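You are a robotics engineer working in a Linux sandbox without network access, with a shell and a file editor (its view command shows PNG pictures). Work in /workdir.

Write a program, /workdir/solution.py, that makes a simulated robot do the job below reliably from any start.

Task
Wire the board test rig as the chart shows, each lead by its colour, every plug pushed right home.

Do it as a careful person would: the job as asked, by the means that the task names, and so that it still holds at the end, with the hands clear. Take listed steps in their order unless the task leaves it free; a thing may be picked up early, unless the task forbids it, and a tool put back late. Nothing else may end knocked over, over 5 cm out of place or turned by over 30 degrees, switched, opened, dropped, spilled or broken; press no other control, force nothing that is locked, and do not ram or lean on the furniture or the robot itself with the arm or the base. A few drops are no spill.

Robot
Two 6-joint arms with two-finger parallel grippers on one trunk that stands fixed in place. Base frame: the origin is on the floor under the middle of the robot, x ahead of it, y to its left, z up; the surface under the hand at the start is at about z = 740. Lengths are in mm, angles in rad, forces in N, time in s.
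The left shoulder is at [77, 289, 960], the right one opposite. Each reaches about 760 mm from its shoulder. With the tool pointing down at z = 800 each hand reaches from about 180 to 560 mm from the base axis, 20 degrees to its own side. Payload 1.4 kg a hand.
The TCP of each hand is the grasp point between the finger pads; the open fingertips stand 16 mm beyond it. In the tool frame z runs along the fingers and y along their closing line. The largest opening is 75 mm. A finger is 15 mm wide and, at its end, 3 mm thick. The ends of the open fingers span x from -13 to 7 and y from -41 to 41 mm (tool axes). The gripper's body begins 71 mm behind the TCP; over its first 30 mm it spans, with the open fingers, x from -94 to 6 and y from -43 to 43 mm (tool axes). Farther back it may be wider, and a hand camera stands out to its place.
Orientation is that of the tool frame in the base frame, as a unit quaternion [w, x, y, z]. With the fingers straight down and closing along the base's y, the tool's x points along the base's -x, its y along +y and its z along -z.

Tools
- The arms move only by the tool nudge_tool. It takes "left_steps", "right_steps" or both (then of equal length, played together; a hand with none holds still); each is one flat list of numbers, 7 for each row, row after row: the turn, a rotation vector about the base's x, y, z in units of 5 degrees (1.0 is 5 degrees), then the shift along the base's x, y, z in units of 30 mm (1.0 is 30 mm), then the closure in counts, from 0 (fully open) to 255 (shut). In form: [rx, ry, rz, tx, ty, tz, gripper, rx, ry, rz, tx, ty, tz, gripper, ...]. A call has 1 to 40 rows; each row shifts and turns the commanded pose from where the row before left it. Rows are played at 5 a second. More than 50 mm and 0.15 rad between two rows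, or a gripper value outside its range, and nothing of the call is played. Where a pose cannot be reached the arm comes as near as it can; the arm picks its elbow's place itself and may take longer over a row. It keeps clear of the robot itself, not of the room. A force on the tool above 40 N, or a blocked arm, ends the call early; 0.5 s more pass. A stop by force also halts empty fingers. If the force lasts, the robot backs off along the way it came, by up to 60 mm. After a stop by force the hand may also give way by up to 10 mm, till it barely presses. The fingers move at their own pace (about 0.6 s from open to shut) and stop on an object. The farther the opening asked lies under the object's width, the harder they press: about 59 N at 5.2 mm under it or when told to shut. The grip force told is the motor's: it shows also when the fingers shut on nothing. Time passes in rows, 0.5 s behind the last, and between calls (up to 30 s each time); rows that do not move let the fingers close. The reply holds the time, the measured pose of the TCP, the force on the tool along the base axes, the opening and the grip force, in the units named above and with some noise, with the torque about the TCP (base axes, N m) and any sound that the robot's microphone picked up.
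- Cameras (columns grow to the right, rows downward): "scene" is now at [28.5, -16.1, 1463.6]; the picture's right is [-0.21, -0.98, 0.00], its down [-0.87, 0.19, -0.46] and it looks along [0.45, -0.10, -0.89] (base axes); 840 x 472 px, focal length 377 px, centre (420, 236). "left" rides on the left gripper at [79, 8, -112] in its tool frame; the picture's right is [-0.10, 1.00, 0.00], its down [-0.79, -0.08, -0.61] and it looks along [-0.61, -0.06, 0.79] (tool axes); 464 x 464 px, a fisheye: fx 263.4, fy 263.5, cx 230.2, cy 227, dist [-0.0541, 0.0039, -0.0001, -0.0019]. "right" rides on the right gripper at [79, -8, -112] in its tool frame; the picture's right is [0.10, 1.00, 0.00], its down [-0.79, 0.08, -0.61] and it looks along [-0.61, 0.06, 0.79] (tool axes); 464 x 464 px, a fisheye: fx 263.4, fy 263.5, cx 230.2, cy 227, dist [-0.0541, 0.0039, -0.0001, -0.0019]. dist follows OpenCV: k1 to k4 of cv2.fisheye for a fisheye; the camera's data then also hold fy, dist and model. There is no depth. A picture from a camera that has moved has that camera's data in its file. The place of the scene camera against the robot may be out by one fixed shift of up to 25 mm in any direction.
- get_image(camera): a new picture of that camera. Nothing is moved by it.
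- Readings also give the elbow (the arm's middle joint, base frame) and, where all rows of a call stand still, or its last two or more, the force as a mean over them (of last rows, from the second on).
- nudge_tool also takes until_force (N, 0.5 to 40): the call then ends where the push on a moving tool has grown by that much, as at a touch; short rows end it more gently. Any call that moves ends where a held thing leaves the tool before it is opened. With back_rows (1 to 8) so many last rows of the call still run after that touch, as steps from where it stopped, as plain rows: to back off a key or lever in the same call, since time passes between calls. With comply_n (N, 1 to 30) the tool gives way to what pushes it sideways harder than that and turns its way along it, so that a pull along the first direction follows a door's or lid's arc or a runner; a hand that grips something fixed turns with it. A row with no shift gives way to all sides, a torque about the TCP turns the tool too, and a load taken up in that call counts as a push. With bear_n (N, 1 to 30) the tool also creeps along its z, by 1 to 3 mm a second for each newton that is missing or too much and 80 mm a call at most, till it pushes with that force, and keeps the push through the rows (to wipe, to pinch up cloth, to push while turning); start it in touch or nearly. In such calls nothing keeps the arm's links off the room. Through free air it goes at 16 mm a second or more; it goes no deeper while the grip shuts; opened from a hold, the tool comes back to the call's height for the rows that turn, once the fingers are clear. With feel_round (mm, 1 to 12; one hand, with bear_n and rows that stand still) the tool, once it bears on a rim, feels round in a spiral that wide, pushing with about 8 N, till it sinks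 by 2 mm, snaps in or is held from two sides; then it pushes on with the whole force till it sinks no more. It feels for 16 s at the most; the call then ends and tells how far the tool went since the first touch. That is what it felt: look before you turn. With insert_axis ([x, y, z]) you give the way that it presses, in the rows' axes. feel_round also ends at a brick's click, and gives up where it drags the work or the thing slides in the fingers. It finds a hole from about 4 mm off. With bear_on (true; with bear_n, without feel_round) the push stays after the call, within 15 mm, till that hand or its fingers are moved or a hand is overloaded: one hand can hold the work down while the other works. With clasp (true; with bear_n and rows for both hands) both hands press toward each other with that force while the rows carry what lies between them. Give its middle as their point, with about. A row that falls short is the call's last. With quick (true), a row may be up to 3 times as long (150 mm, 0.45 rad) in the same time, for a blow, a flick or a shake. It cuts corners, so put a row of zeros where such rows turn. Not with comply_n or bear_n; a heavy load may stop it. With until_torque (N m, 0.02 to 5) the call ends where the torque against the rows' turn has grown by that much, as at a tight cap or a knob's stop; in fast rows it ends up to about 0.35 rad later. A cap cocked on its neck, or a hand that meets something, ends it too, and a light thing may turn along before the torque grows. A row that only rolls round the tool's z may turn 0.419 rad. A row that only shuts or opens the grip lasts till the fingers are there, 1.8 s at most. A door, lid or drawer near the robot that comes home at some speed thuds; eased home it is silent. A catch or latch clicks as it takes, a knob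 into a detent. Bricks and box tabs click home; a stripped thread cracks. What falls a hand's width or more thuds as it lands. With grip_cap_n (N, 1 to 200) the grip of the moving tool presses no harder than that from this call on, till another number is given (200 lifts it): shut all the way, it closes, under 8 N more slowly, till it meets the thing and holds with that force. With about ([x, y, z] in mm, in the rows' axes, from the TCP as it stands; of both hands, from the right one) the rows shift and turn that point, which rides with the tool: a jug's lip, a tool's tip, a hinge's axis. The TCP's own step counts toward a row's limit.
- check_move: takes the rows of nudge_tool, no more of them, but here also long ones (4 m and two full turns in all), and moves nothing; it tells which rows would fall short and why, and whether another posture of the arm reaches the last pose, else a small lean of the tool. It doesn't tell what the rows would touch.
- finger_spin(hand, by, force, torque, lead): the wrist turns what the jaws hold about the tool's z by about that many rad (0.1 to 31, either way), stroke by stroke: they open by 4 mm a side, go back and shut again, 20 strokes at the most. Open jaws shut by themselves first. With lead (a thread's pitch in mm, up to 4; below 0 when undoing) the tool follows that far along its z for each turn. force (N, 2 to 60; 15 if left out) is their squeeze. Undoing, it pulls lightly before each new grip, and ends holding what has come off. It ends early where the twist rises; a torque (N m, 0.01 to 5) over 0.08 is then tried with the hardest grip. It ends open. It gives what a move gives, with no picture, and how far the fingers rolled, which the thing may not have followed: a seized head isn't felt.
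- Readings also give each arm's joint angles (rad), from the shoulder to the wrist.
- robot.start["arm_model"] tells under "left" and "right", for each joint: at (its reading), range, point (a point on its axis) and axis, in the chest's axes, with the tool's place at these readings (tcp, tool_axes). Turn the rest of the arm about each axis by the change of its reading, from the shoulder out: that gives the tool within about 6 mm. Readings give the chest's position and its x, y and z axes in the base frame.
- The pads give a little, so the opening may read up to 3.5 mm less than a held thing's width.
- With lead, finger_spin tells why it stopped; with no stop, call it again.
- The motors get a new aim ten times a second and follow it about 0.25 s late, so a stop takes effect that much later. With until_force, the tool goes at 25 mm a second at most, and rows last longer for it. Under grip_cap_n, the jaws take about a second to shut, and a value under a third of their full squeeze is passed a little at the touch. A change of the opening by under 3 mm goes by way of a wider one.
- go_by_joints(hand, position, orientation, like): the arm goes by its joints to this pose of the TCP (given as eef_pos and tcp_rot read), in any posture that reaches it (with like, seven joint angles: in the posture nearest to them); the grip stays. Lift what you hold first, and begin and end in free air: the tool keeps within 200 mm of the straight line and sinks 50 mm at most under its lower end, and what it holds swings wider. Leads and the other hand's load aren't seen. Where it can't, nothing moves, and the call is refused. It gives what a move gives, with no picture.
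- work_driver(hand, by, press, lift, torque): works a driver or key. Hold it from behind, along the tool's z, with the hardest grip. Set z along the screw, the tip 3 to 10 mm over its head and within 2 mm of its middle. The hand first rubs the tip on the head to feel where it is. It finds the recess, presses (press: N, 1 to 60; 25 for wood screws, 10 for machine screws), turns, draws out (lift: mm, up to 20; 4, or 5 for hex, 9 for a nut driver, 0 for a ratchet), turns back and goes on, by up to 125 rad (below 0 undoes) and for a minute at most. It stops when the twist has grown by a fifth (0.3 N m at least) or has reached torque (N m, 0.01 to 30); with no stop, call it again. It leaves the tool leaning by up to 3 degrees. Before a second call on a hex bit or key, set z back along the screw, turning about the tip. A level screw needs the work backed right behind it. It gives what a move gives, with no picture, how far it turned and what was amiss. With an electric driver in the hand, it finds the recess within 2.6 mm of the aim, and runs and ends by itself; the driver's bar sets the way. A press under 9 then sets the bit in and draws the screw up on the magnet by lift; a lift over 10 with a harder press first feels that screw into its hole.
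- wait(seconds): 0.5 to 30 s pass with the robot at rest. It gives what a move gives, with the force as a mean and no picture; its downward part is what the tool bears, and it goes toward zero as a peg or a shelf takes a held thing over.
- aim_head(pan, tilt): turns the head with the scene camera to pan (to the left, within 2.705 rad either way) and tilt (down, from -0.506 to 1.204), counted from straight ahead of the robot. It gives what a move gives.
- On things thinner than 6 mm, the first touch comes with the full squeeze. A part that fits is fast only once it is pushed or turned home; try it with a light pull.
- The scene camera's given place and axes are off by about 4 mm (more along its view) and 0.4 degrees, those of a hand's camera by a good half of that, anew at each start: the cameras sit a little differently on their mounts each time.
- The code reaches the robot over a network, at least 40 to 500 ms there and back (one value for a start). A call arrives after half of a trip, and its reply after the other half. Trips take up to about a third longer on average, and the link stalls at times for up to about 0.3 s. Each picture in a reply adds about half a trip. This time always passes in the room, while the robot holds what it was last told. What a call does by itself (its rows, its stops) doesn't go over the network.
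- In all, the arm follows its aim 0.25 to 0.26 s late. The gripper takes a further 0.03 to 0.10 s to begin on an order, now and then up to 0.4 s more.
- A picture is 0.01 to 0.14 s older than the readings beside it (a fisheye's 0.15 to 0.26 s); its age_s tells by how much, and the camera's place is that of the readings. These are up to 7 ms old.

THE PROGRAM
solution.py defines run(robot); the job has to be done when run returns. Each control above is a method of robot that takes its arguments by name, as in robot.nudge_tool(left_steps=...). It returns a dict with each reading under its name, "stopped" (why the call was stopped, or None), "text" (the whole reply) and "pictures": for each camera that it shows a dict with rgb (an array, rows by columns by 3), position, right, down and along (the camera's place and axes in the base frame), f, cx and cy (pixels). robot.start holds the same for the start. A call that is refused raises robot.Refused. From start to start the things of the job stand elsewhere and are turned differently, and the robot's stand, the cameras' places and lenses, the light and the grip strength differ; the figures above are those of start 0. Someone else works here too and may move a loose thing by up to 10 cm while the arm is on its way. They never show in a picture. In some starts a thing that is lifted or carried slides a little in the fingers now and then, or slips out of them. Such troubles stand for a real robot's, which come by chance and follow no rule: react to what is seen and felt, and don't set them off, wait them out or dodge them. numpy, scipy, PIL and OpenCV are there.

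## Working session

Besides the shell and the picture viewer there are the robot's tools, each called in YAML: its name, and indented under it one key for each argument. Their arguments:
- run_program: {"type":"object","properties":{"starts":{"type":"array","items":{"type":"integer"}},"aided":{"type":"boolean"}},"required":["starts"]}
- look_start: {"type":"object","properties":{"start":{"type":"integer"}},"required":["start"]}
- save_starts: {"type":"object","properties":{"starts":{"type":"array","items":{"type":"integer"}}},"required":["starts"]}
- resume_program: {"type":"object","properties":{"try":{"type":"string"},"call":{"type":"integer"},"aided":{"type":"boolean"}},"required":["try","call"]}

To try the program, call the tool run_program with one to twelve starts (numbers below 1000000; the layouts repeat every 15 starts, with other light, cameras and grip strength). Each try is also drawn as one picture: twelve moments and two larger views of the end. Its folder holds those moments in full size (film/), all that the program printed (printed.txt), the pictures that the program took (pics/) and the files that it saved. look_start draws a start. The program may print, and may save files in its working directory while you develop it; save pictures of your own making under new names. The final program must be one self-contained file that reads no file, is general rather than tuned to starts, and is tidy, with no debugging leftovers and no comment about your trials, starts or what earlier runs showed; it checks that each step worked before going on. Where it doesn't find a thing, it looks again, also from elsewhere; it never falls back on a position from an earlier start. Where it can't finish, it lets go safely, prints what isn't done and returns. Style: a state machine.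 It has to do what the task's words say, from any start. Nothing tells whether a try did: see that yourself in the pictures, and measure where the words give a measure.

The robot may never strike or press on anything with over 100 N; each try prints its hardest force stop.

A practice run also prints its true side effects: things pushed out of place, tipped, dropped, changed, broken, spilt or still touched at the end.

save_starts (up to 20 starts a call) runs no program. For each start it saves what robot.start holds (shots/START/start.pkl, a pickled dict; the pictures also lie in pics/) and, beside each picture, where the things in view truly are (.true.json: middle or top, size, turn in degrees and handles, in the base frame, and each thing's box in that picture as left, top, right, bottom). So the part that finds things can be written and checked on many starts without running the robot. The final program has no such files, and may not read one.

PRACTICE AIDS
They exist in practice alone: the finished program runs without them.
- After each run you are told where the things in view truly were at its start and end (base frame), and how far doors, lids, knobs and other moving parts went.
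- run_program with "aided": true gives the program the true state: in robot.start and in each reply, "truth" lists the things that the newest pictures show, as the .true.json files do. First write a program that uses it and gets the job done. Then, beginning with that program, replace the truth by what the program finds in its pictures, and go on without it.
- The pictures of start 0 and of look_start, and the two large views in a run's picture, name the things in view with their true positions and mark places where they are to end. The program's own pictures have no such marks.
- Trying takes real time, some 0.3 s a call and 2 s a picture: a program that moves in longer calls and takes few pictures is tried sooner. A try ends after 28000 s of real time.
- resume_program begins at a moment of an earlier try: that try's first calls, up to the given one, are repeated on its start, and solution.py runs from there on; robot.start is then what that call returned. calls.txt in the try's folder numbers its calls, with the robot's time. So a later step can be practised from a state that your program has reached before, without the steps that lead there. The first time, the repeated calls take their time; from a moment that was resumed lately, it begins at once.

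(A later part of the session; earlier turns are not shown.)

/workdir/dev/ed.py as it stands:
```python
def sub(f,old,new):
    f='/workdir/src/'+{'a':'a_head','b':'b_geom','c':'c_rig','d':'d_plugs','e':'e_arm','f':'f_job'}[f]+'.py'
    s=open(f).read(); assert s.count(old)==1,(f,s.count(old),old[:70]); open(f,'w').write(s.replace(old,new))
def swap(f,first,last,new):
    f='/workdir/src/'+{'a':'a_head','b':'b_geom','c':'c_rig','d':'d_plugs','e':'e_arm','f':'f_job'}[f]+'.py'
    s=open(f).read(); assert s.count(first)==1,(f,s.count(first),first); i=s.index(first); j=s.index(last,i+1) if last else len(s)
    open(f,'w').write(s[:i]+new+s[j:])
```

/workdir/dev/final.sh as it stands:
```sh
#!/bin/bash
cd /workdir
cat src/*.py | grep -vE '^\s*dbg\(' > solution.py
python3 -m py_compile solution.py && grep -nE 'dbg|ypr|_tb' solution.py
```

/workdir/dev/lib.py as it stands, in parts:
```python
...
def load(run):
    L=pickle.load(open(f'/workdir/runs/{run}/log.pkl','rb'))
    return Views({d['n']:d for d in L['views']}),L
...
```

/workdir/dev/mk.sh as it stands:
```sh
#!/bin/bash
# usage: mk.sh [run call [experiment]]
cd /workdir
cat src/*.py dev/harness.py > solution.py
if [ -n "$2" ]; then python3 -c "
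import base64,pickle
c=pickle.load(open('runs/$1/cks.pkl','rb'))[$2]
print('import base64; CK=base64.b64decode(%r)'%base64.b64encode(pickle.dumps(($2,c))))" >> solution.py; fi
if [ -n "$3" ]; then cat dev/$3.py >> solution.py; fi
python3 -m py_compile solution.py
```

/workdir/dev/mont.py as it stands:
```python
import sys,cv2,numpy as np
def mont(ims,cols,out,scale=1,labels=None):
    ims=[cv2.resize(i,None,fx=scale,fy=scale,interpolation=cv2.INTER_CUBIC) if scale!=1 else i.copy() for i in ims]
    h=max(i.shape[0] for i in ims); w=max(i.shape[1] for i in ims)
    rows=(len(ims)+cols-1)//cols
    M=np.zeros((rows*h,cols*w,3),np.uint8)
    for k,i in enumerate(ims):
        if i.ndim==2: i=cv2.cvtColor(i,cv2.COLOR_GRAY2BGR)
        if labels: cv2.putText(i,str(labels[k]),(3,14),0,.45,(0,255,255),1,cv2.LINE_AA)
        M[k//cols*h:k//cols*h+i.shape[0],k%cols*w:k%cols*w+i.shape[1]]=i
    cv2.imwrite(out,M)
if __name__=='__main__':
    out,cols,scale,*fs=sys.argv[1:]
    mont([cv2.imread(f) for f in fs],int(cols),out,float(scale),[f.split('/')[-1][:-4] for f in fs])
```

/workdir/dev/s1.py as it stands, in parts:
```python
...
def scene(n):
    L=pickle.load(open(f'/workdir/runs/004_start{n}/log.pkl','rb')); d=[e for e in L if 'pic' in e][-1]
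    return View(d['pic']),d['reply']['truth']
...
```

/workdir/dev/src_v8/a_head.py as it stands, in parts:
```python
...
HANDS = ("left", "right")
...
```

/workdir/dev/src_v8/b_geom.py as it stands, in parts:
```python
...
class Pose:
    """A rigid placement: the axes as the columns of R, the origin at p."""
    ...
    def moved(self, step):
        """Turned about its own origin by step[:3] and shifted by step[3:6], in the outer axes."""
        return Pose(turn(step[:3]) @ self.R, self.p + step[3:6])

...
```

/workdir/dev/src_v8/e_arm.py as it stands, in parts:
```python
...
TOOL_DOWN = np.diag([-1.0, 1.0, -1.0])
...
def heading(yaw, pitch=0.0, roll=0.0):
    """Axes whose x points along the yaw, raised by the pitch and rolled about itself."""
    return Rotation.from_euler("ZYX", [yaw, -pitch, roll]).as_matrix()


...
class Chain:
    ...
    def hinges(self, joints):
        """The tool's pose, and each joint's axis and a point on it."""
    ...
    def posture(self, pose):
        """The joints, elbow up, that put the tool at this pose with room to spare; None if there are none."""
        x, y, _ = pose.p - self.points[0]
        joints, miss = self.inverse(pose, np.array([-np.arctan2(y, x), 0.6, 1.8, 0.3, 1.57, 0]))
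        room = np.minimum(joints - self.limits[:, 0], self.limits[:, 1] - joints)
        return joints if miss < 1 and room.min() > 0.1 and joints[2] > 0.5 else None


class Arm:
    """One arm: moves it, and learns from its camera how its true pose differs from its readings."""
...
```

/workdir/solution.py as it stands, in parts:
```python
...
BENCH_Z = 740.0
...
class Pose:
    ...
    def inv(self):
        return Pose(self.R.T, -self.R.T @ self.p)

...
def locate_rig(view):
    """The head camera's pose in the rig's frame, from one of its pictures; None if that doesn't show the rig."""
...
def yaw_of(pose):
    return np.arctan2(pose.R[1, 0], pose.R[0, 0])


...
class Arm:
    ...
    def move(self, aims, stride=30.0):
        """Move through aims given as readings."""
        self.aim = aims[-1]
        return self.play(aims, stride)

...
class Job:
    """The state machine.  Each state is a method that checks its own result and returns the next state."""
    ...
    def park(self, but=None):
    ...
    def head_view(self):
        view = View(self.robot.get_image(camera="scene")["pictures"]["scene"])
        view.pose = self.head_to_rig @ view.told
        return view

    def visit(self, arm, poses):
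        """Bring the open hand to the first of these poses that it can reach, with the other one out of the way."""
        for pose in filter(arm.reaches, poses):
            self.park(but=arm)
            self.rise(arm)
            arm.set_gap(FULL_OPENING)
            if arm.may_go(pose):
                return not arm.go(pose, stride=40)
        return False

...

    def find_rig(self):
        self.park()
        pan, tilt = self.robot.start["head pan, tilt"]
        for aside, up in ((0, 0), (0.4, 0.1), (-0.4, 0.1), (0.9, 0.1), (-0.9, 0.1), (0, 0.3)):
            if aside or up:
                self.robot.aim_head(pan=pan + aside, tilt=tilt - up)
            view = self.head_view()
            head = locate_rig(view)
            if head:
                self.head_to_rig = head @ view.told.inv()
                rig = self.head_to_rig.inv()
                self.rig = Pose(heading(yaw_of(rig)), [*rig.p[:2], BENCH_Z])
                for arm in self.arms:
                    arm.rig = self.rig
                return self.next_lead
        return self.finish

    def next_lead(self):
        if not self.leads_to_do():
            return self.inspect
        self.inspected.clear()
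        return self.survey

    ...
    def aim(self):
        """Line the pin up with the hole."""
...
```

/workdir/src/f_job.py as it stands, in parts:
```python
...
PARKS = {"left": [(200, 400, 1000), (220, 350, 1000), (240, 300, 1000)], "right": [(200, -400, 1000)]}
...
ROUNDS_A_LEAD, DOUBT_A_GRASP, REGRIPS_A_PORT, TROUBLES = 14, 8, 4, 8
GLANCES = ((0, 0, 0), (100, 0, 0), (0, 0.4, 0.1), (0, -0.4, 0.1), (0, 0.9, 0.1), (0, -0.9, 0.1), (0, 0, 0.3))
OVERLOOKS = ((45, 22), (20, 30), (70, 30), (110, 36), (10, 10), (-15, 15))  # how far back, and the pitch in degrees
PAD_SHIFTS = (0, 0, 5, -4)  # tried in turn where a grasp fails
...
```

View /workdir/v/a.png

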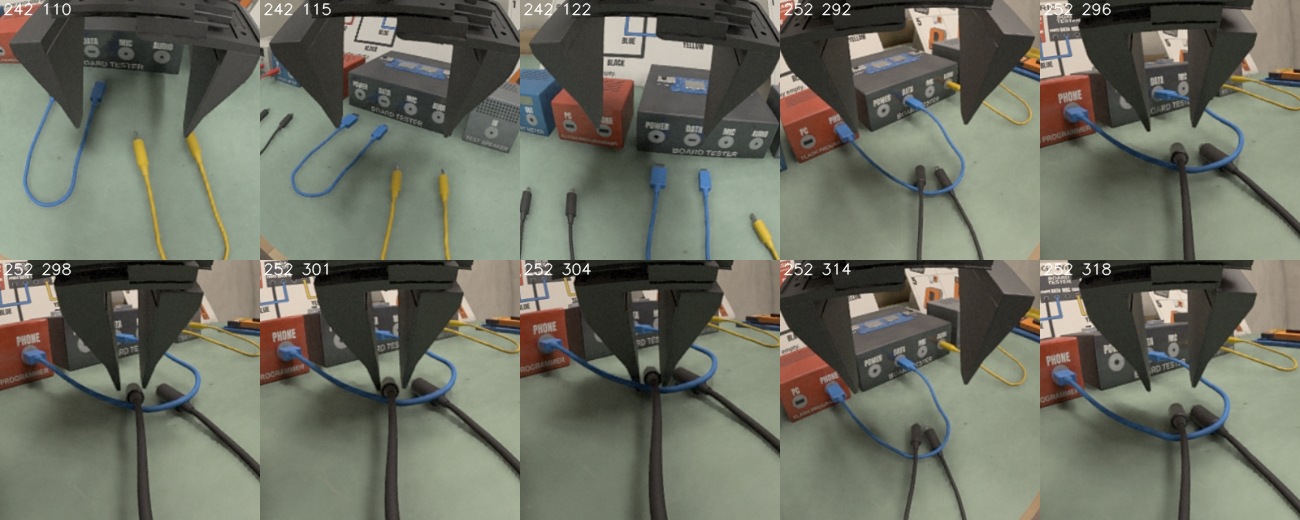

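```bash
cd /workdir/dev; python3 - <<'E'
from lib import *
class R: pass
r=R(); r.start=pickle.load(open('../shots/7/start.pkl','rb'))
rig=Pose(heading(np.radians(45)),[465.3,334,740])
for h in HANDS:
    a=Arm(r,h); p0=Pose(TOOL_DOWN,np.array(PARKS[h][-1]))
    for step in ([0,-.6,0,90,0,140],[0,-.7,0,90,0,160],[0,-.8,0,100,0,180]):
        step=np.array(step,float)
        ok=[a.chain.posture(p0.moved(s*step)) is not None for s in np.linspace(0,1,7)]
        j=a.chain.posture(p0.moved(step))
        print(h,step,all(ok),j,None if j is None else a.chain.hinges(j)[2][2:].round().tolist(), p0.moved(step).R[:,2])
E
```

```text
left [  0.   -0.6   0.   90.    0.  140. ] True [-0.   -0.21  1.41  1.34  1.57 -0.  ] [[24.0, 300.0, 1218.0], [231.0, 300.0, 1363.0], [305.0, 300.0, 1324.0], [292.0, 300.0, 1273.0]] [ 0.56  0.   -0.83]
left [  0.   -0.7   0.   90.    0.  160. ] True [-0.   -0.26  1.4   1.3   1.57 -0.  ] [[12.0, 300.0, 1215.0], [209.0, 300.0, 1372.0], [287.0, 300.0, 1341.0], [279.0, 300.0, 1289.0]] [ 0.64  0.   -0.76]
left [  0.   -0.8   0.  100.    0.  180. ] True [-0.   -0.28  1.38  1.24  1.57 -0.  ] [[8.0, 300.0, 1214.0], [198.0, 300.0, 1379.0], [279.0, 300.0, 1356.0], [277.0, 300.0, 1303.0]] [ 0.72  0.   -0.7 ]
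right [  0.   -0.6   0.   90.    0.  140. ] False [-0.53 -0.24  1.42  1.43  1.28 -0.45] [[24.0, -279.0, 1217.0], [200.0, -381.0, 1366.0], [262.0, -417.0, 1322.0], [252.0, -400.0, 1273.0]] [ 0.56  0.   -0.83]
right [  0.   -0.7   0.   90.    0.  160. ] False [-0.57 -0.27  1.39  1.41  1.22 -0.45] [[17.0, -273.0, 1214.0], [180.0, -377.0, 1376.0], [244.0, -417.0, 1338.0], [239.0, -400.0, 1288.0]] [ 0.64  0.   -0.76]
right [  0.   -0.8   0.  100.    0.  180. ] False [-0.58 -0.28  1.35  1.36  1.16 -0.43] [[15.0, -271.0, 1214.0], [171.0, -373.0, 1383.0], [236.0, -417.0, 1353.0], [237.0, -400.0, 1303.0]] [ 0.72  0.   -0.7 ]
```

```bash
cd /workdir/dev; python3 - <<'E'
from ed import *
swap('f','    def find_rig(self):','    def next_lead(self):','''    def find_rig(self):
        self.park()
        return self.next_lead if self.place_rig() else self.look_round

    def look_round(self):
        """The rig wasn't seen: lift the hands, which may hide it, and look again, also to the sides."""
        for arm in self.arms:
            arm.move([arm.aim.moved(OUT_OF_SIGHT)])
        pan, tilt = self.robot.start["head pan, tilt"]
        for aside, up in ((0, 0), (0.4, 0.1), (-0.4, 0.1), (0.9, 0.1), (-0.9, 0.1), (0, 0.3)):
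            self.robot.aim_head(pan=pan + aside, tilt=min(tilt, 1.2) - up)
            if self.place_rig():
                return self.next_lead
        return self.finish

''')
sub('f','''GLANCES = ((0, 0, 0), (100, 0, 0), (0, 0.4, 0.1), (0, -0.4, 0.1), (0, 0.9, 0.1), (0, -0.9, 0.1), (0, 0, 0.3))
''','''OUT_OF_SIGHT = np.array([0, -0.6, 0, 90, 0, 140])  # the turn and shift that lift a parked hand out of the head's view
''')
sub('f','''    def visit(self, arm, poses):''','''    def place_rig(self):
        """Take the rig's pose from a picture of the head's, if that shows it."""
        view = self.head_view()
        head = locate_rig(view)
        if head:
            self.head_to_rig = head @ view.told.inv()
            rig = self.head_to_rig.inv()
            self.rig = Pose(heading(yaw_of(rig)), [*rig.p[:2], BENCH_Z])
            for arm in self.arms:
                arm.rig = self.rig
        return head is not None

    def visit(self, arm, poses):''')
E
cd ..; dev/mk.sh; cat >> solution.py <<'E'

_first = Job.find_rig
def find_rig(self):
    self.park()
    return self.look_round
Job.find_rig = find_rig
E
python3 -m py_compile solution.py
```

```text
(no output)
```

run_program:
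  starts: [247,255]

```text
start 247: the program ran to its end; ended at 555 s after 548 calls; force stops 0; side effects: none; picture: runs/041_start247/film.png
truly, at the start (base frame, mm): red lead middle [275.0, 345.0, 743.0]; red plug middle [297.0, 436.0, 746.0], turned -31.0 degrees; red plug middle [345.0, 407.0, 746.0], turned -31.0 degrees; black lead middle [290.0, 204.0, 743.0]; black plug middle [328.0, 290.0, 746.0], turned -41.0 degrees; black plug middle [370.0, 253.0, 746.0], turned -41.0 degrees; blue lead middle [429.0, 136.0, 742.0]; blue plug middle [450.0, 227.0, 744.0], turned -30.0 degrees; blue plug middle [498.0, 198.0, 744.0], turned -30.0 degrees; yellow lead middle [599.0, 30.0, 743.0]; yellow plug middle [623.0, 122.0, 745.0], turned -32.0 degrees; yellow plug middle [670.0, 93.0, 745.0], turned -32.0 degrees; orange back cover middle [754.0, -95.0, 768.0], turned -45.0 degrees; burnt port board middle [817.0, -230.0, 756.0], turned -45.0 degrees; board rest middle [817.0, -230.0, 746.0], turned -45.0 degrees
truly, at the end (base frame, mm): red lead middle [248.0, 406.0, 759.0]; red plug middle [284.0, 494.0, 770.0], turned -42.0 degrees; red plug middle [336.0, 443.0, 770.0], turned -46.0 degrees; black lead middle [384.0, 287.0, 762.0]; black plug middle [371.0, 407.0, 771.0], turned -45.0 degrees; black plug middle [503.0, 275.0, 769.0], turned -47.0 degrees; blue lead middle [435.0, 223.0, 756.0]; blue plug middle [455.0, 324.0, 770.0], turned -45.0 degrees; blue plug middle [535.0, 241.0, 770.0], turned -45.0 degrees; yellow lead middle [570.0, 86.0, 758.0]; yellow plug middle [603.0, 179.0, 770.0], turned -45.0 degrees; yellow plug middle [663.0, 119.0, 770.0], turned -45.0 degrees
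All leads are plugged in and home.

start 255: the program ran to its end; ended at 452 s after 369 calls; force stops 0; side effects: none; picture: runs/041_start255/film.png
truly, at the start (base frame, mm): red lead middle [344.0, 137.0, 743.0]; red plug middle [414.0, 200.0, 746.0], turned -66.0 degrees; red plug middle [437.0, 149.0, 746.0], turned -66.0 degrees; black lead middle [245.0, 6.0, 742.0]; black plug middle [338.0, 2.0, 746.0], turned -109.0 degrees; black plug middle [319.0, -51.0, 746.0], turned -110.0 degrees; blue lead middle [365.0, -48.0, 743.0]; blue plug middle [448.0, -12.0, 744.0], turned -77.0 degrees; blue plug middle [460.0, -67.0, 744.0], turned -77.0 degrees; yellow lead middle [384.0, -278.0, 743.0]; yellow plug middle [476.0, -255.0, 745.0], turned -93.0 degrees; yellow plug middle [473.0, -311.0, 745.0], turned -93.0 degrees; orange back cover middle [416.0, -500.0, 768.0], turned -90.0 degrees; rugged phone middle [435.0, -500.0, 759.0], turned -90.0 degrees
truly, at the end (base frame, mm): red lead middle [413.0, 213.0, 758.0]; red plug middle [501.0, 250.0, 770.0], turned -90.0 degrees; red plug middle [501.0, 175.0, 770.0], turned -90.0 degrees; black lead middle [425.0, 30.0, 764.0]; black plug middle [500.0, 124.0, 771.0], turned -88.0 degrees; black plug middle [500.0, -62.0, 770.0], turned -91.0 degrees; blue lead middle [416.0, -44.0, 758.0]; blue plug middle [500.0, 7.0, 770.0], turned -90.0 degrees; blue plug middle [499.0, -108.0, 770.0], turned -90.0 degrees; yellow lead middle [414.0, -242.0, 758.0]; yellow plug middle [503.0, -200.0, 770.0], turned -90.0 degrees; yellow plug middle [503.0, -285.0, 770.0], turned -90.0 degrees; orange back cover middle [416.0, -500.0, 768.0], turned -90.0 degrees; rugged phone middle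 [435.0, -500.0, 759.0], turned -90.0 degrees; burnt port board middle [365.0, -640.0, 756.0], turned -90.0 degrees; board rest middle [365.0, -640.0, 746.0], turned -90.0 degrees
All leads are plugged in and home.
```

```bash
cd /workdir; python3 dev/sum.py 041; for s in 247 255; do head -6 runs/041_start$s/dbg.txt | cut -c1-130; done; grep -h "leant" runs/041*/dbg.txt | cut -c1-200 | head -3; python3 - <<'E'
import cv2,glob,numpy as np
ims=[cv2.resize(cv2.imread(sorted(glob.glob(f'/workdir/runs/041_start{s}/pics/*scene.png'))[1]),(560,315),interpolation=cv2.INTER_AREA) for s in (247,255)]
cv2.imwrite('/workdir/v/a.png',np.hstack(ims))
E
dev/final.sh; rm -rf dev/src_v9; cp -r src dev/src_v9; cp solution.py dev/final_v9.txt; awk 'length>120' solution.py; md5sum solution.py; diff dev/final_v8.txt solution.py
```

```text
041:247 x98 | 122 L:4V x30 att[4,0,36] OOR@166 p p p x9 REGRIP@195 * | 221 L:IN p * x | 262 L:AUDIO[39,0,-12] d * x | 302 L:IN[44,-12,0] U U d x att[0,0,-27] * | 353 L:PHONE * | 394 L:DATA * | 435 L:POWER PART d p m slid@470 * | 494 L:OUT[34,-12,0] d * || 548 calls 555s 
041:255 | 24 L:4V * | 61 L:IN * | 104 R:AUDIO * | 141 R:IN d * | 186 R:PHONE * | 227 R:DATA * | 262 R:POWER n slid@280 * x2 | 302 R:OUT x att[0,0,15] * || 369 calls 452s 
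   0     0 state find_rig
   2     3 state look_round
   6     8 state next_lead
   6     8 state survey
   9    13 plugs red [barrel [-30. 195.] 14 0.58] [barrel [-16. 141.] 14 0.58]
   9    13 plugs yellow [jack [  -4. -312.] 9 0.53] [jack [ -24. -258.] 13 0.51]
   0     0 state find_rig
   2     4 state look_round
   6     9 state next_lead
   6     9 state survey
   9    13 plugs red [barrel [-86. 199.] 22 0.64] [barrel [-63. 149.] 25 0.61]
   9    13 plugs yellow [jack [ -26. -321.] -6 0.64] [jack [ -24. -263.] -4 0.63]
e236270afbc7e1cfa3307e2f94d62a79  solution.py
1075a1076
> OUT_OF_SIGHT = np.array([0, -0.6, 0, 90, 0, 140])  # the turn and shift that lift a parked hand out of the head's view
1168a1170,1181
>     def place_rig(self):
>         """Take the rig's pose from a picture of the head's, if that shows it."""
>         view = self.head_view()
>         head = locate_rig(view)
>         if head:
>             self.head_to_rig = head @ view.told.inv()
>             rig = self.head_to_rig.inv()
>             self.rig = Pose(heading(yaw_of(rig)), [*rig.p[:2], BENCH_Z])
>             for arm in self.arms:
>                 arm.rig = self.rig
>         return head is not None
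> 
1286a1300,1305
>         return self.next_lead if self.place_rig() else self.look_round
> 
>     def look_round(self):
>         """The rig wasn't seen: lift the hands, which may hide it, and look again, also to the sides."""
>         for arm in self.arms:
>             arm.move([arm.aim.moved(OUT_OF_SIGHT)])
1289,1298c1308,1309
<             if aside or up:
<                 self.robot.aim_head(pan=pan + aside, tilt=tilt - up)
<             view = self.head_view()
<             head = locate_rig(view)
<             if head:
<                 self.head_to_rig = head @ view.told.inv()
<                 rig = self.head_to_rig.inv()
<                 self.rig = Pose(heading(yaw_of(rig)), [*rig.p[:2], BENCH_Z])
<                 for arm in self.arms:
<                     arm.rig = self.rig
---
>             self.robot.aim_head(pan=pan + aside, tilt=min(tilt, 1.2) - up)
>             if self.place_rig():
```

View /workdir/v/a.png

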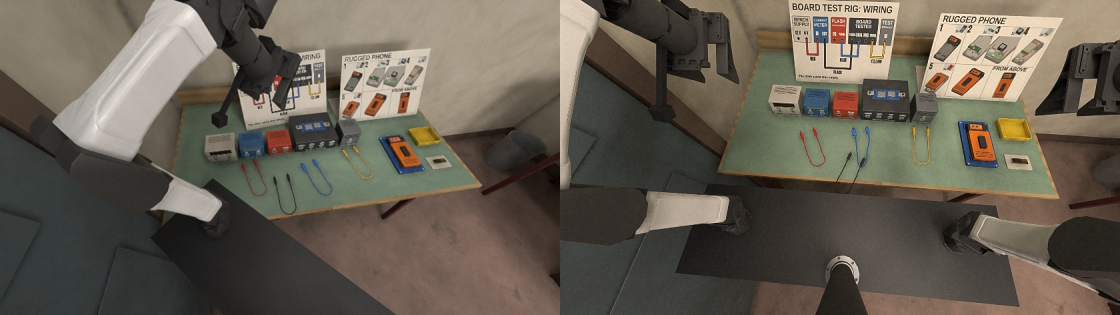

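```bash
cd /workdir; md5sum solution.py dev/final_v9.txt; grep -cE "dbg|_tb|pickle" solution.py
```

```text
e236270afbc7e1cfa3307e2f94d62a79  solution.py
e236270afbc7e1cfa3307e2f94d62a79  dev/final_v9.txt
0
```

run_program:
  starts: [260,261,262,263,264,265,266,267]

```text
start 260: the program ran to its end; ended at 477 s after 341 calls; force stops 0; side effects: none; picture: runs/042_start260/film.png
truly, at the start (base frame, mm): red lead middle [307.0, 138.0, 743.0]; red plug middle [399.0, 155.0, 746.0], turned -97.0 degrees; red plug middle [392.0, 100.0, 746.0], turned -97.0 degrees; black lead middle [310.0, 36.0, 743.0]; black plug middle [403.0, 41.0, 746.0], turned -104.0 degrees; black plug middle [389.0, -14.0, 746.0], turned -104.0 degrees; blue lead middle [315.0, -69.0, 742.0]; blue plug middle [405.0, -92.0, 744.0], turned -122.0 degrees; blue plug middle [375.0, -139.0, 744.0], turned -122.0 degrees; yellow lead middle [360.0, -222.0, 743.0]; yellow plug middle [450.0, -189.0, 745.0], turned -87.0 degrees; yellow plug middle [453.0, -245.0, 745.0], turned -87.0 degrees; orange back cover middle [416.0, -550.0, 768.0], turned -90.0 degrees; rugged phone middle [435.0, -550.0, 759.0], turned -90.0 degrees
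truly, at the end (base frame, mm): red lead middle [413.0, 164.0, 759.0]; red plug middle [501.0, 200.0, 770.0], turned -91.0 degrees; red plug middle [501.0, 125.0, 771.0], turned -91.0 degrees; black lead middle [425.0, -19.0, 762.0]; black plug middle [501.0, 75.0, 771.0], turned -90.0 degrees; black plug middle [500.0, -112.0, 771.0], turned -91.0 degrees; blue lead middle [415.0, -100.0, 757.0]; blue plug middle [500.0, -43.0, 770.0], turned -90.0 degrees; blue plug middle [499.0, -158.0, 770.0], turned -91.0 degrees; yellow lead middle [414.0, -293.0, 758.0]; yellow plug middle [503.0, -250.0, 770.0], turned -90.0 degrees; yellow plug middle [503.0, -335.0, 770.0], turned -90.0 degrees; orange back cover middle [416.0, -550.0, 768.0], turned -90.0 degrees; rugged phone middle [435.0, -550.0, 759.0], turned -90.0 degrees; burnt port board middle [365.0, -690.0, 756.0], turned -90.0 degrees; board rest middle [365.0, -690.0, 746.0], turned -90.0 degrees
All leads are plugged in and home.

start 261: the program ran to its end; ended at 495 s after 384 calls; force stops 0; side effects: none; picture: runs/042_start261/film.png
truly, at the start (base frame, mm): red lead middle [284.0, 253.0, 743.0]; red plug middle [375.0, 229.0, 746.0], turned -122.0 degrees; red plug middle [345.0, 181.0, 746.0], turned -122.0 degrees; black lead middle [313.0, 109.0, 743.0]; black plug middle [405.0, 127.0, 746.0], turned -96.0 degrees; black plug middle [399.0, 71.0, 746.0], turned -96.0 degrees; blue lead middle [373.0, 35.0, 742.0]; blue plug middle [463.0, 59.0, 744.0], turned -92.0 degrees; blue plug middle [460.0, 3.0, 744.0], turned -92.0 degrees; yellow lead middle [340.0, -70.0, 743.0]; yellow plug middle [436.0, -67.0, 745.0], turned -105.0 degrees; yellow plug middle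 [421.0, -121.0, 745.0], turned -105.0 degrees
truly, at the end (base frame, mm): red lead middle [413.0, 263.0, 758.0]; red plug middle [501.0, 300.0, 770.0], turned -90.0 degrees; red plug middle [501.0, 225.0, 770.0], turned -90.0 degrees; black lead middle [425.0, 82.0, 763.0]; black plug middle [500.0, 175.0, 771.0], turned -90.0 degrees; black plug middle [500.0, -12.0, 771.0], turned -91.0 degrees; blue lead middle [415.0, 1.0, 758.0]; blue plug middle [500.0, 57.0, 770.0], turned -89.0 degrees; blue plug middle [499.0, -57.0, 770.0], turned -92.0 degrees; yellow lead middle [414.0, -193.0, 757.0]; yellow plug middle [503.0, -150.0, 770.0], turned -90.0 degrees; yellow plug middle [503.0, -235.0, 770.0], turned -90.0 degrees; orange back cover middle [416.0, -450.0, 768.0], turned -90.0 degrees; burnt port board middle [365.0, -590.0, 756.0], turned -90.0 degrees; rugged phone middle [435.0, -450.0, 759.0], turned -90.0 degrees; board rest middle [365.0, -590.0, 746.0], turned -90.0 degrees
All leads are plugged in and home.

start 262: the program ran to its end; ended at 580 s after 509 calls; force stops 0; side effects: none; picture: runs/042_start262/film.png
truly, at the start (base frame, mm): red lead middle [275.0, 345.0, 743.0]; red plug middle [297.0, 436.0, 746.0], turned -31.0 degrees; red plug middle [345.0, 407.0, 746.0], turned -31.0 degrees; black lead middle [290.0, 204.0, 743.0]; black plug middle [328.0, 290.0, 746.0], turned -41.0 degrees; black plug middle [370.0, 253.0, 746.0], turned -41.0 degrees; blue lead middle [429.0, 136.0, 742.0]; blue plug middle [450.0, 227.0, 744.0], turned -30.0 degrees; blue plug middle [498.0, 198.0, 744.0], turned -30.0 degrees; yellow lead middle [599.0, 30.0, 743.0]; yellow plug middle [623.0, 122.0, 745.0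], turned -32.0 degrees; yellow plug middle [670.0, 93.0, 745.0], turned -32.0 degrees; wiring chart middle [691.0, 510.0, 873.0], turned -39.0 degrees
truly, at the end (base frame, mm): red lead middle [246.0, 407.0, 762.0]; red plug middle [282.0, 494.0, 771.0], turned -48.0 degrees; red plug middle [336.0, 442.0, 771.0], turned -45.0 degrees; black lead middle [384.0, 288.0, 762.0]; black plug middle [371.0, 407.0, 770.0], turned -45.0 degrees; black plug middle [503.0, 275.0, 771.0], turned -47.0 degrees; blue lead middle [435.0, 223.0, 757.0]; blue plug middle [455.0, 323.0, 770.0], turned -44.0 degrees; blue plug middle [535.0, 242.0, 770.0], turned -47.0 degrees; yellow lead middle [570.0, 86.0, 759.0]; yellow plug middle [603.0, 179.0, 770.0], turned -45.0 degrees; yellow plug middle [663.0, 119.0, 770.0], turned -45.0 degrees
All leads are plugged in and home.

start 263: the program ran to its end; ended at 417 s after 405 calls; force stops 0; side effects: none; picture: runs/042_start263/film.png
truly, at the start (base frame, mm): red lead middle [259.0, 142.0, 743.0]; red plug middle [335.0, 198.0, 746.0], turned -71.0 degrees; red plug middle [352.0, 145.0, 746.0], turned -71.0 degrees; black lead middle [223.0, 27.0, 743.0]; black plug middle [310.0, 56.0, 746.0], turned -90.0 degrees; black plug middle [315.0, -7.0, 746.0], turned -95.0 degrees; blue lead middle [335.0, -18.0, 742.0]; blue plug middle [422.0, 15.0, 744.0], turned -88.0 degrees; blue plug middle [425.0, -41.0, 744.0], turned -87.0 degrees; yellow lead middle [305.0, -229.0, 743.0]; yellow plug middle [392.0, -190.0, 745.0], turned -83.0 degrees; yellow plug middle [399.0, -246.0, 745.0], turned -83.0 degrees; orange back cover middle [366.0, -500.0, 768.0], turned -90.0 degrees; rugged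 phone middle [385.0, -500.0, 759.0], turned -90.0 degrees
truly, at the end (base frame, mm): red lead middle [363.0, 213.0, 759.0]; red plug middle [451.0, 250.0, 770.0], turned -90.0 degrees; red plug middle [451.0, 175.0, 771.0], turned -91.0 degrees; black lead middle [375.0, 29.0, 762.0]; black plug middle [451.0, 124.0, 771.0], turned -88.0 degrees; black plug middle [451.0, -62.0, 770.0], turned -90.0 degrees; blue lead middle [365.0, -50.0, 757.0]; blue plug middle [450.0, 7.0, 770.0], turned -89.0 degrees; blue plug middle [449.0, -107.0, 770.0], turned -92.0 degrees; yellow lead middle [364.0, -242.0, 758.0]; yellow plug middle [453.0, -200.0, 770.0], turned -90.0 degrees; yellow plug middle [453.0, -285.0, 770.0], turned -90.0 degrees; orange back cover middle [366.0, -500.0, 768.0], turned -90.0 degrees; rugged phone middle [385.0, -500.0, 759.0], turned -90.0 degrees; burnt port board middle [315.0, -640.0, 756.0], turned -90.0 degrees; board rest middle [315.0, -640.0, 746.0], turned -90.0 degrees
All leads are plugged in and home.

start 264: the program ran to its end; ended at 538 s after 379 calls; force stops 0; side effects: none; picture: runs/042_start264/film.png
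truly, at the start (base frame, mm): red lead middle [388.0, 78.0, 743.0]; red plug middle [449.0, 142.0, 746.0], turned -53.0 degrees; red plug middle [483.0, 97.0, 746.0], turned -53.0 degrees; black lead middle [288.0, 22.0, 743.0]; black plug middle [381.0, 32.0, 746.0], turned -101.0 degrees; black plug middle [371.0, -23.0, 746.0], turned -100.0 degrees; blue lead middle [363.0, -129.0, 742.0]; blue plug middle [439.0, -75.0, 744.0], turned -72.0 degrees; blue plug middle [455.0, -128.0, 744.0], turned -72.0 degrees; yellow lead middle [310.0, -269.0, 743.0]; yellow plug middle [402.0, -242.0, 745.0], turned -91.0 degrees; yellow plug middle [401.0, -298.0, 745.0], turned -91.0 degrees; orange back cover middle [416.0, -550.0, 768.0], turned -90.0 degrees; rugged phone middle [435.0, -550.0, 759.0], turned -90.0 degrees
truly, at the end (base frame, mm): red lead middle [414.0, 174.0, 759.0]; red plug middle [501.0, 200.0, 770.0], turned -90.0 degrees; red plug middle [501.0, 125.0, 771.0], turned -91.0 degrees; black lead middle [425.0, -20.0, 763.0]; black plug middle [501.0, 74.0, 771.0], turned -88.0 degrees; black plug middle [500.0, -112.0, 770.0], turned -91.0 degrees; blue lead middle [415.0, -100.0, 757.0]; blue plug middle [500.0, -44.0, 770.0], turned -89.0 degrees; blue plug middle [499.0, -157.0, 770.0], turned -92.0 degrees; yellow lead middle [414.0, -292.0, 758.0]; yellow plug middle [503.0, -250.0, 770.0], turned -90.0 degrees; yellow plug middle [503.0, -335.0, 770.0], turned -90.0 degrees; orange back cover middle [416.0, -550.0, 768.0], turned -90.0 degrees; rugged phone middle [435.0, -550.0, 759.0], turned -90.0 degrees; burnt port board middle [365.0, -690.0, 756.0], turned -90.0 degrees; board rest middle [365.0, -690.0, 746.0], turned -90.0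 degrees
All leads are plugged in and home.

start 265: the program ran to its end; ended at 412 s after 363 calls; force stops 0; side effects: none; picture: runs/042_start265/film.png
truly, at the start (base frame, mm): red lead middle [242.0, 182.0, 742.0]; red plug middle [332.0, 209.0, 746.0], turned -91.0 degrees; red plug middle [331.0, 154.0, 746.0], turned -91.0 degrees; black lead middle [370.0, 118.0, 743.0]; black plug middle [467.0, 121.0, 746.0], turned -114.0 degrees; black plug middle [445.0, 70.0, 746.0], turned -114.0 degrees; blue lead middle [333.0, 5.0, 742.0]; blue plug middle [424.0, 26.0, 744.0], turned -95.0 degrees; blue plug middle [418.0, -30.0, 744.0], turned -95.0 degrees; yellow lead middle [365.0, -136.0, 743.0]; yellow plug middle [436.0, -72.0, 745.0], turned -65.0 degrees; yellow plug middle [459.0, -123.0, 745.0], turned -65.0 degrees; orange back cover middle [416.0, -450.0, 768.0], turned -90.0 degrees; rugged phone middle [435.0, -450.0, 759.0], turned -90.0 degrees
truly, at the end (base frame, mm): red lead middle [413.0, 263.0, 760.0]; red plug middle [501.0, 300.0, 770.0], turned -90.0 degrees; red plug middle [501.0, 225.0, 771.0], turned -91.0 degrees; black lead middle [425.0, 79.0, 762.0]; black plug middle [501.0, 175.0, 771.0], turned -90.0 degrees; black plug middle [500.0, -11.0, 771.0], turned -92.0 degrees; blue lead middle [415.0, 0.0, 756.0]; blue plug middle [500.0, 57.0, 769.0], turned -90.0 degrees; blue plug middle [499.0, -58.0, 770.0], turned -92.0 degrees; yellow lead middle [414.0, -193.0, 757.0]; yellow plug middle [503.0, -150.0, 770.0], turned -90.0 degrees; yellow plug middle [503.0, -235.0, 770.0], turned -90.0 degrees; orange back cover middle [416.0, -450.0, 768.0], turned -90.0 degrees; burnt port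 board middle [365.0, -590.0, 756.0], turned -90.0 degrees; rugged phone middle [435.0, -450.0, 759.0], turned -90.0 degrees; board rest middle [365.0, -590.0, 746.0], turned -90.0 degrees
All leads are plugged in and home.

start 266: the program ran to its end; ended at 720 s after 461 calls; force stops 0; side effects: none; picture: runs/042_start266/film.png
truly, at the start (base frame, mm): red lead middle [360.0, 196.0, 743.0]; red plug middle [452.0, 214.0, 746.0], turned -96.0 degrees; red plug middle [446.0, 159.0, 746.0], turned -96.0 degrees; black lead middle [361.0, 86.0, 743.0]; black plug middle [450.0, 115.0, 746.0], turned -89.0 degrees; black plug middle [451.0, 59.0, 746.0], turned -89.0 degrees; blue lead middle [370.0, -8.0, 742.0]; blue plug middle [462.0, 12.0, 744.0], turned -95.0 degrees; blue plug middle [455.0, -44.0, 744.0], turned -95.0 degrees; yellow lead middle [301.0, -110.0, 743.0]; yellow plug middle [383.0, -63.0, 745.0], turned -77.0 degrees; yellow plug middle [396.0, -117.0, 745.0], turned -77.0 degrees; orange back cover middle [416.0, -450.0, 768.0], turned -90.0 degrees; rugged phone middle [435.0, -450.0, 759.0], turned -90.0 degrees
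truly, at the end (base frame, mm): red lead middle [413.0, 262.0, 759.0]; red plug middle [501.0, 300.0, 770.0], turned -90.0 degrees; red plug middle [501.0, 225.0, 771.0], turned -91.0 degrees; black lead middle [425.0, 80.0, 760.0]; black plug middle [500.0, 174.0, 770.0], turned -88.0 degrees; black plug middle [500.0, -12.0, 769.0], turned -92.0 degrees; blue lead middle [415.0, 0.0, 757.0]; blue plug middle [500.0, 57.0, 770.0], turned -90.0 degrees; blue plug middle [499.0, -58.0, 770.0], turned -90.0 degrees; yellow lead middle [414.0, -193.0, 757.0]; yellow plug middle [503.0, -150.0, 770.0], turned -90.0 degrees; yellow plug middle [503.0, -235.0, 770.0], turned -90.0 degrees; orange back cover middle [416.0, -450.0, 768.0], turned -90.0 degrees; burnt port board middle [365.0, -590.0, 756.0], turned -90.0 degrees; rugged phone middle [435.0, -450.0, 759.0], turned -90.0 degrees; board rest middle [365.0, -590.0, 746.0], turned -90.0 degrees
All leads are plugged in and home.

start 267: the program ran to its end; ended at 499 s after 435 calls; force stops 0; side effects: none; picture: runs/042_start267/film.png
truly, at the start (base frame, mm): red lead middle [342.0, 159.0, 743.0]; red plug middle [435.0, 173.0, 746.0], turned -99.0 degrees; red plug middle [426.0, 118.0, 746.0], turned -99.0 degrees; black lead middle [275.0, 36.0, 743.0]; black plug middle [363.0, 69.0, 746.0], turned -87.0 degrees; black plug middle [365.0, 12.0, 746.0], turned -88.0 degrees; blue lead middle [380.0, 47.0, 742.0]; blue plug middle [472.0, 64.0, 744.0], turned -98.0 degrees; blue plug middle [463.0, 8.0, 744.0], turned -98.0 degrees; yellow lead middle [366.0, -133.0, 743.0]; yellow plug middle [459.0, -114.0, 745.0], turned -95.0 degrees; yellow plug middle [454.0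, -169.0, 745.0], turned -95.0 degrees; orange back cover middle [416.0, -500.0, 768.0], turned -90.0 degrees; rugged phone middle [435.0, -500.0, 759.0], turned -90.0 degrees
truly, at the end (base frame, mm): red lead middle [413.0, 213.0, 758.0]; red plug middle [501.0, 250.0, 770.0], turned -90.0 degrees; red plug middle [501.0, 175.0, 771.0], turned -91.0 degrees; black lead middle [425.0, 32.0, 760.0]; black plug middle [500.0, 124.0, 770.0], turned -89.0 degrees; black plug middle [500.0, -61.0, 771.0], turned -93.0 degrees; blue lead middle [415.0, -50.0, 759.0]; blue plug middle [500.0, 6.0, 770.0], turned -89.0 degrees; blue plug middle [499.0, -108.0, 770.0], turned -91.0 degrees; yellow lead middle [413.0, -243.0, 758.0]; yellow plug middle [503.0, -200.0, 770.0], turned -90.0 degrees; yellow plug middle [503.0, -285.0, 770.0], turned -90.0 degrees; orange back cover middle [416.0, -500.0, 768.0], turned -90.0 degrees; rugged phone middle [435.0, -500.0, 759.0], turned -90.0 degrees; burnt port board middle [365.0, -640.0, 756.0], turned -90.0 degrees; board rest middle [365.0, -640.0, 746.0], turned -90.0 degrees
All leads are plugged in and home.
```

```bash
cd /workdir; md5sum solution.py dev/final_v9.txt
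```

```text
e236270afbc7e1cfa3307e2f94d62a79  solution.py
e236270afbc7e1cfa3307e2f94d62a79  dev/final_v9.txt
```

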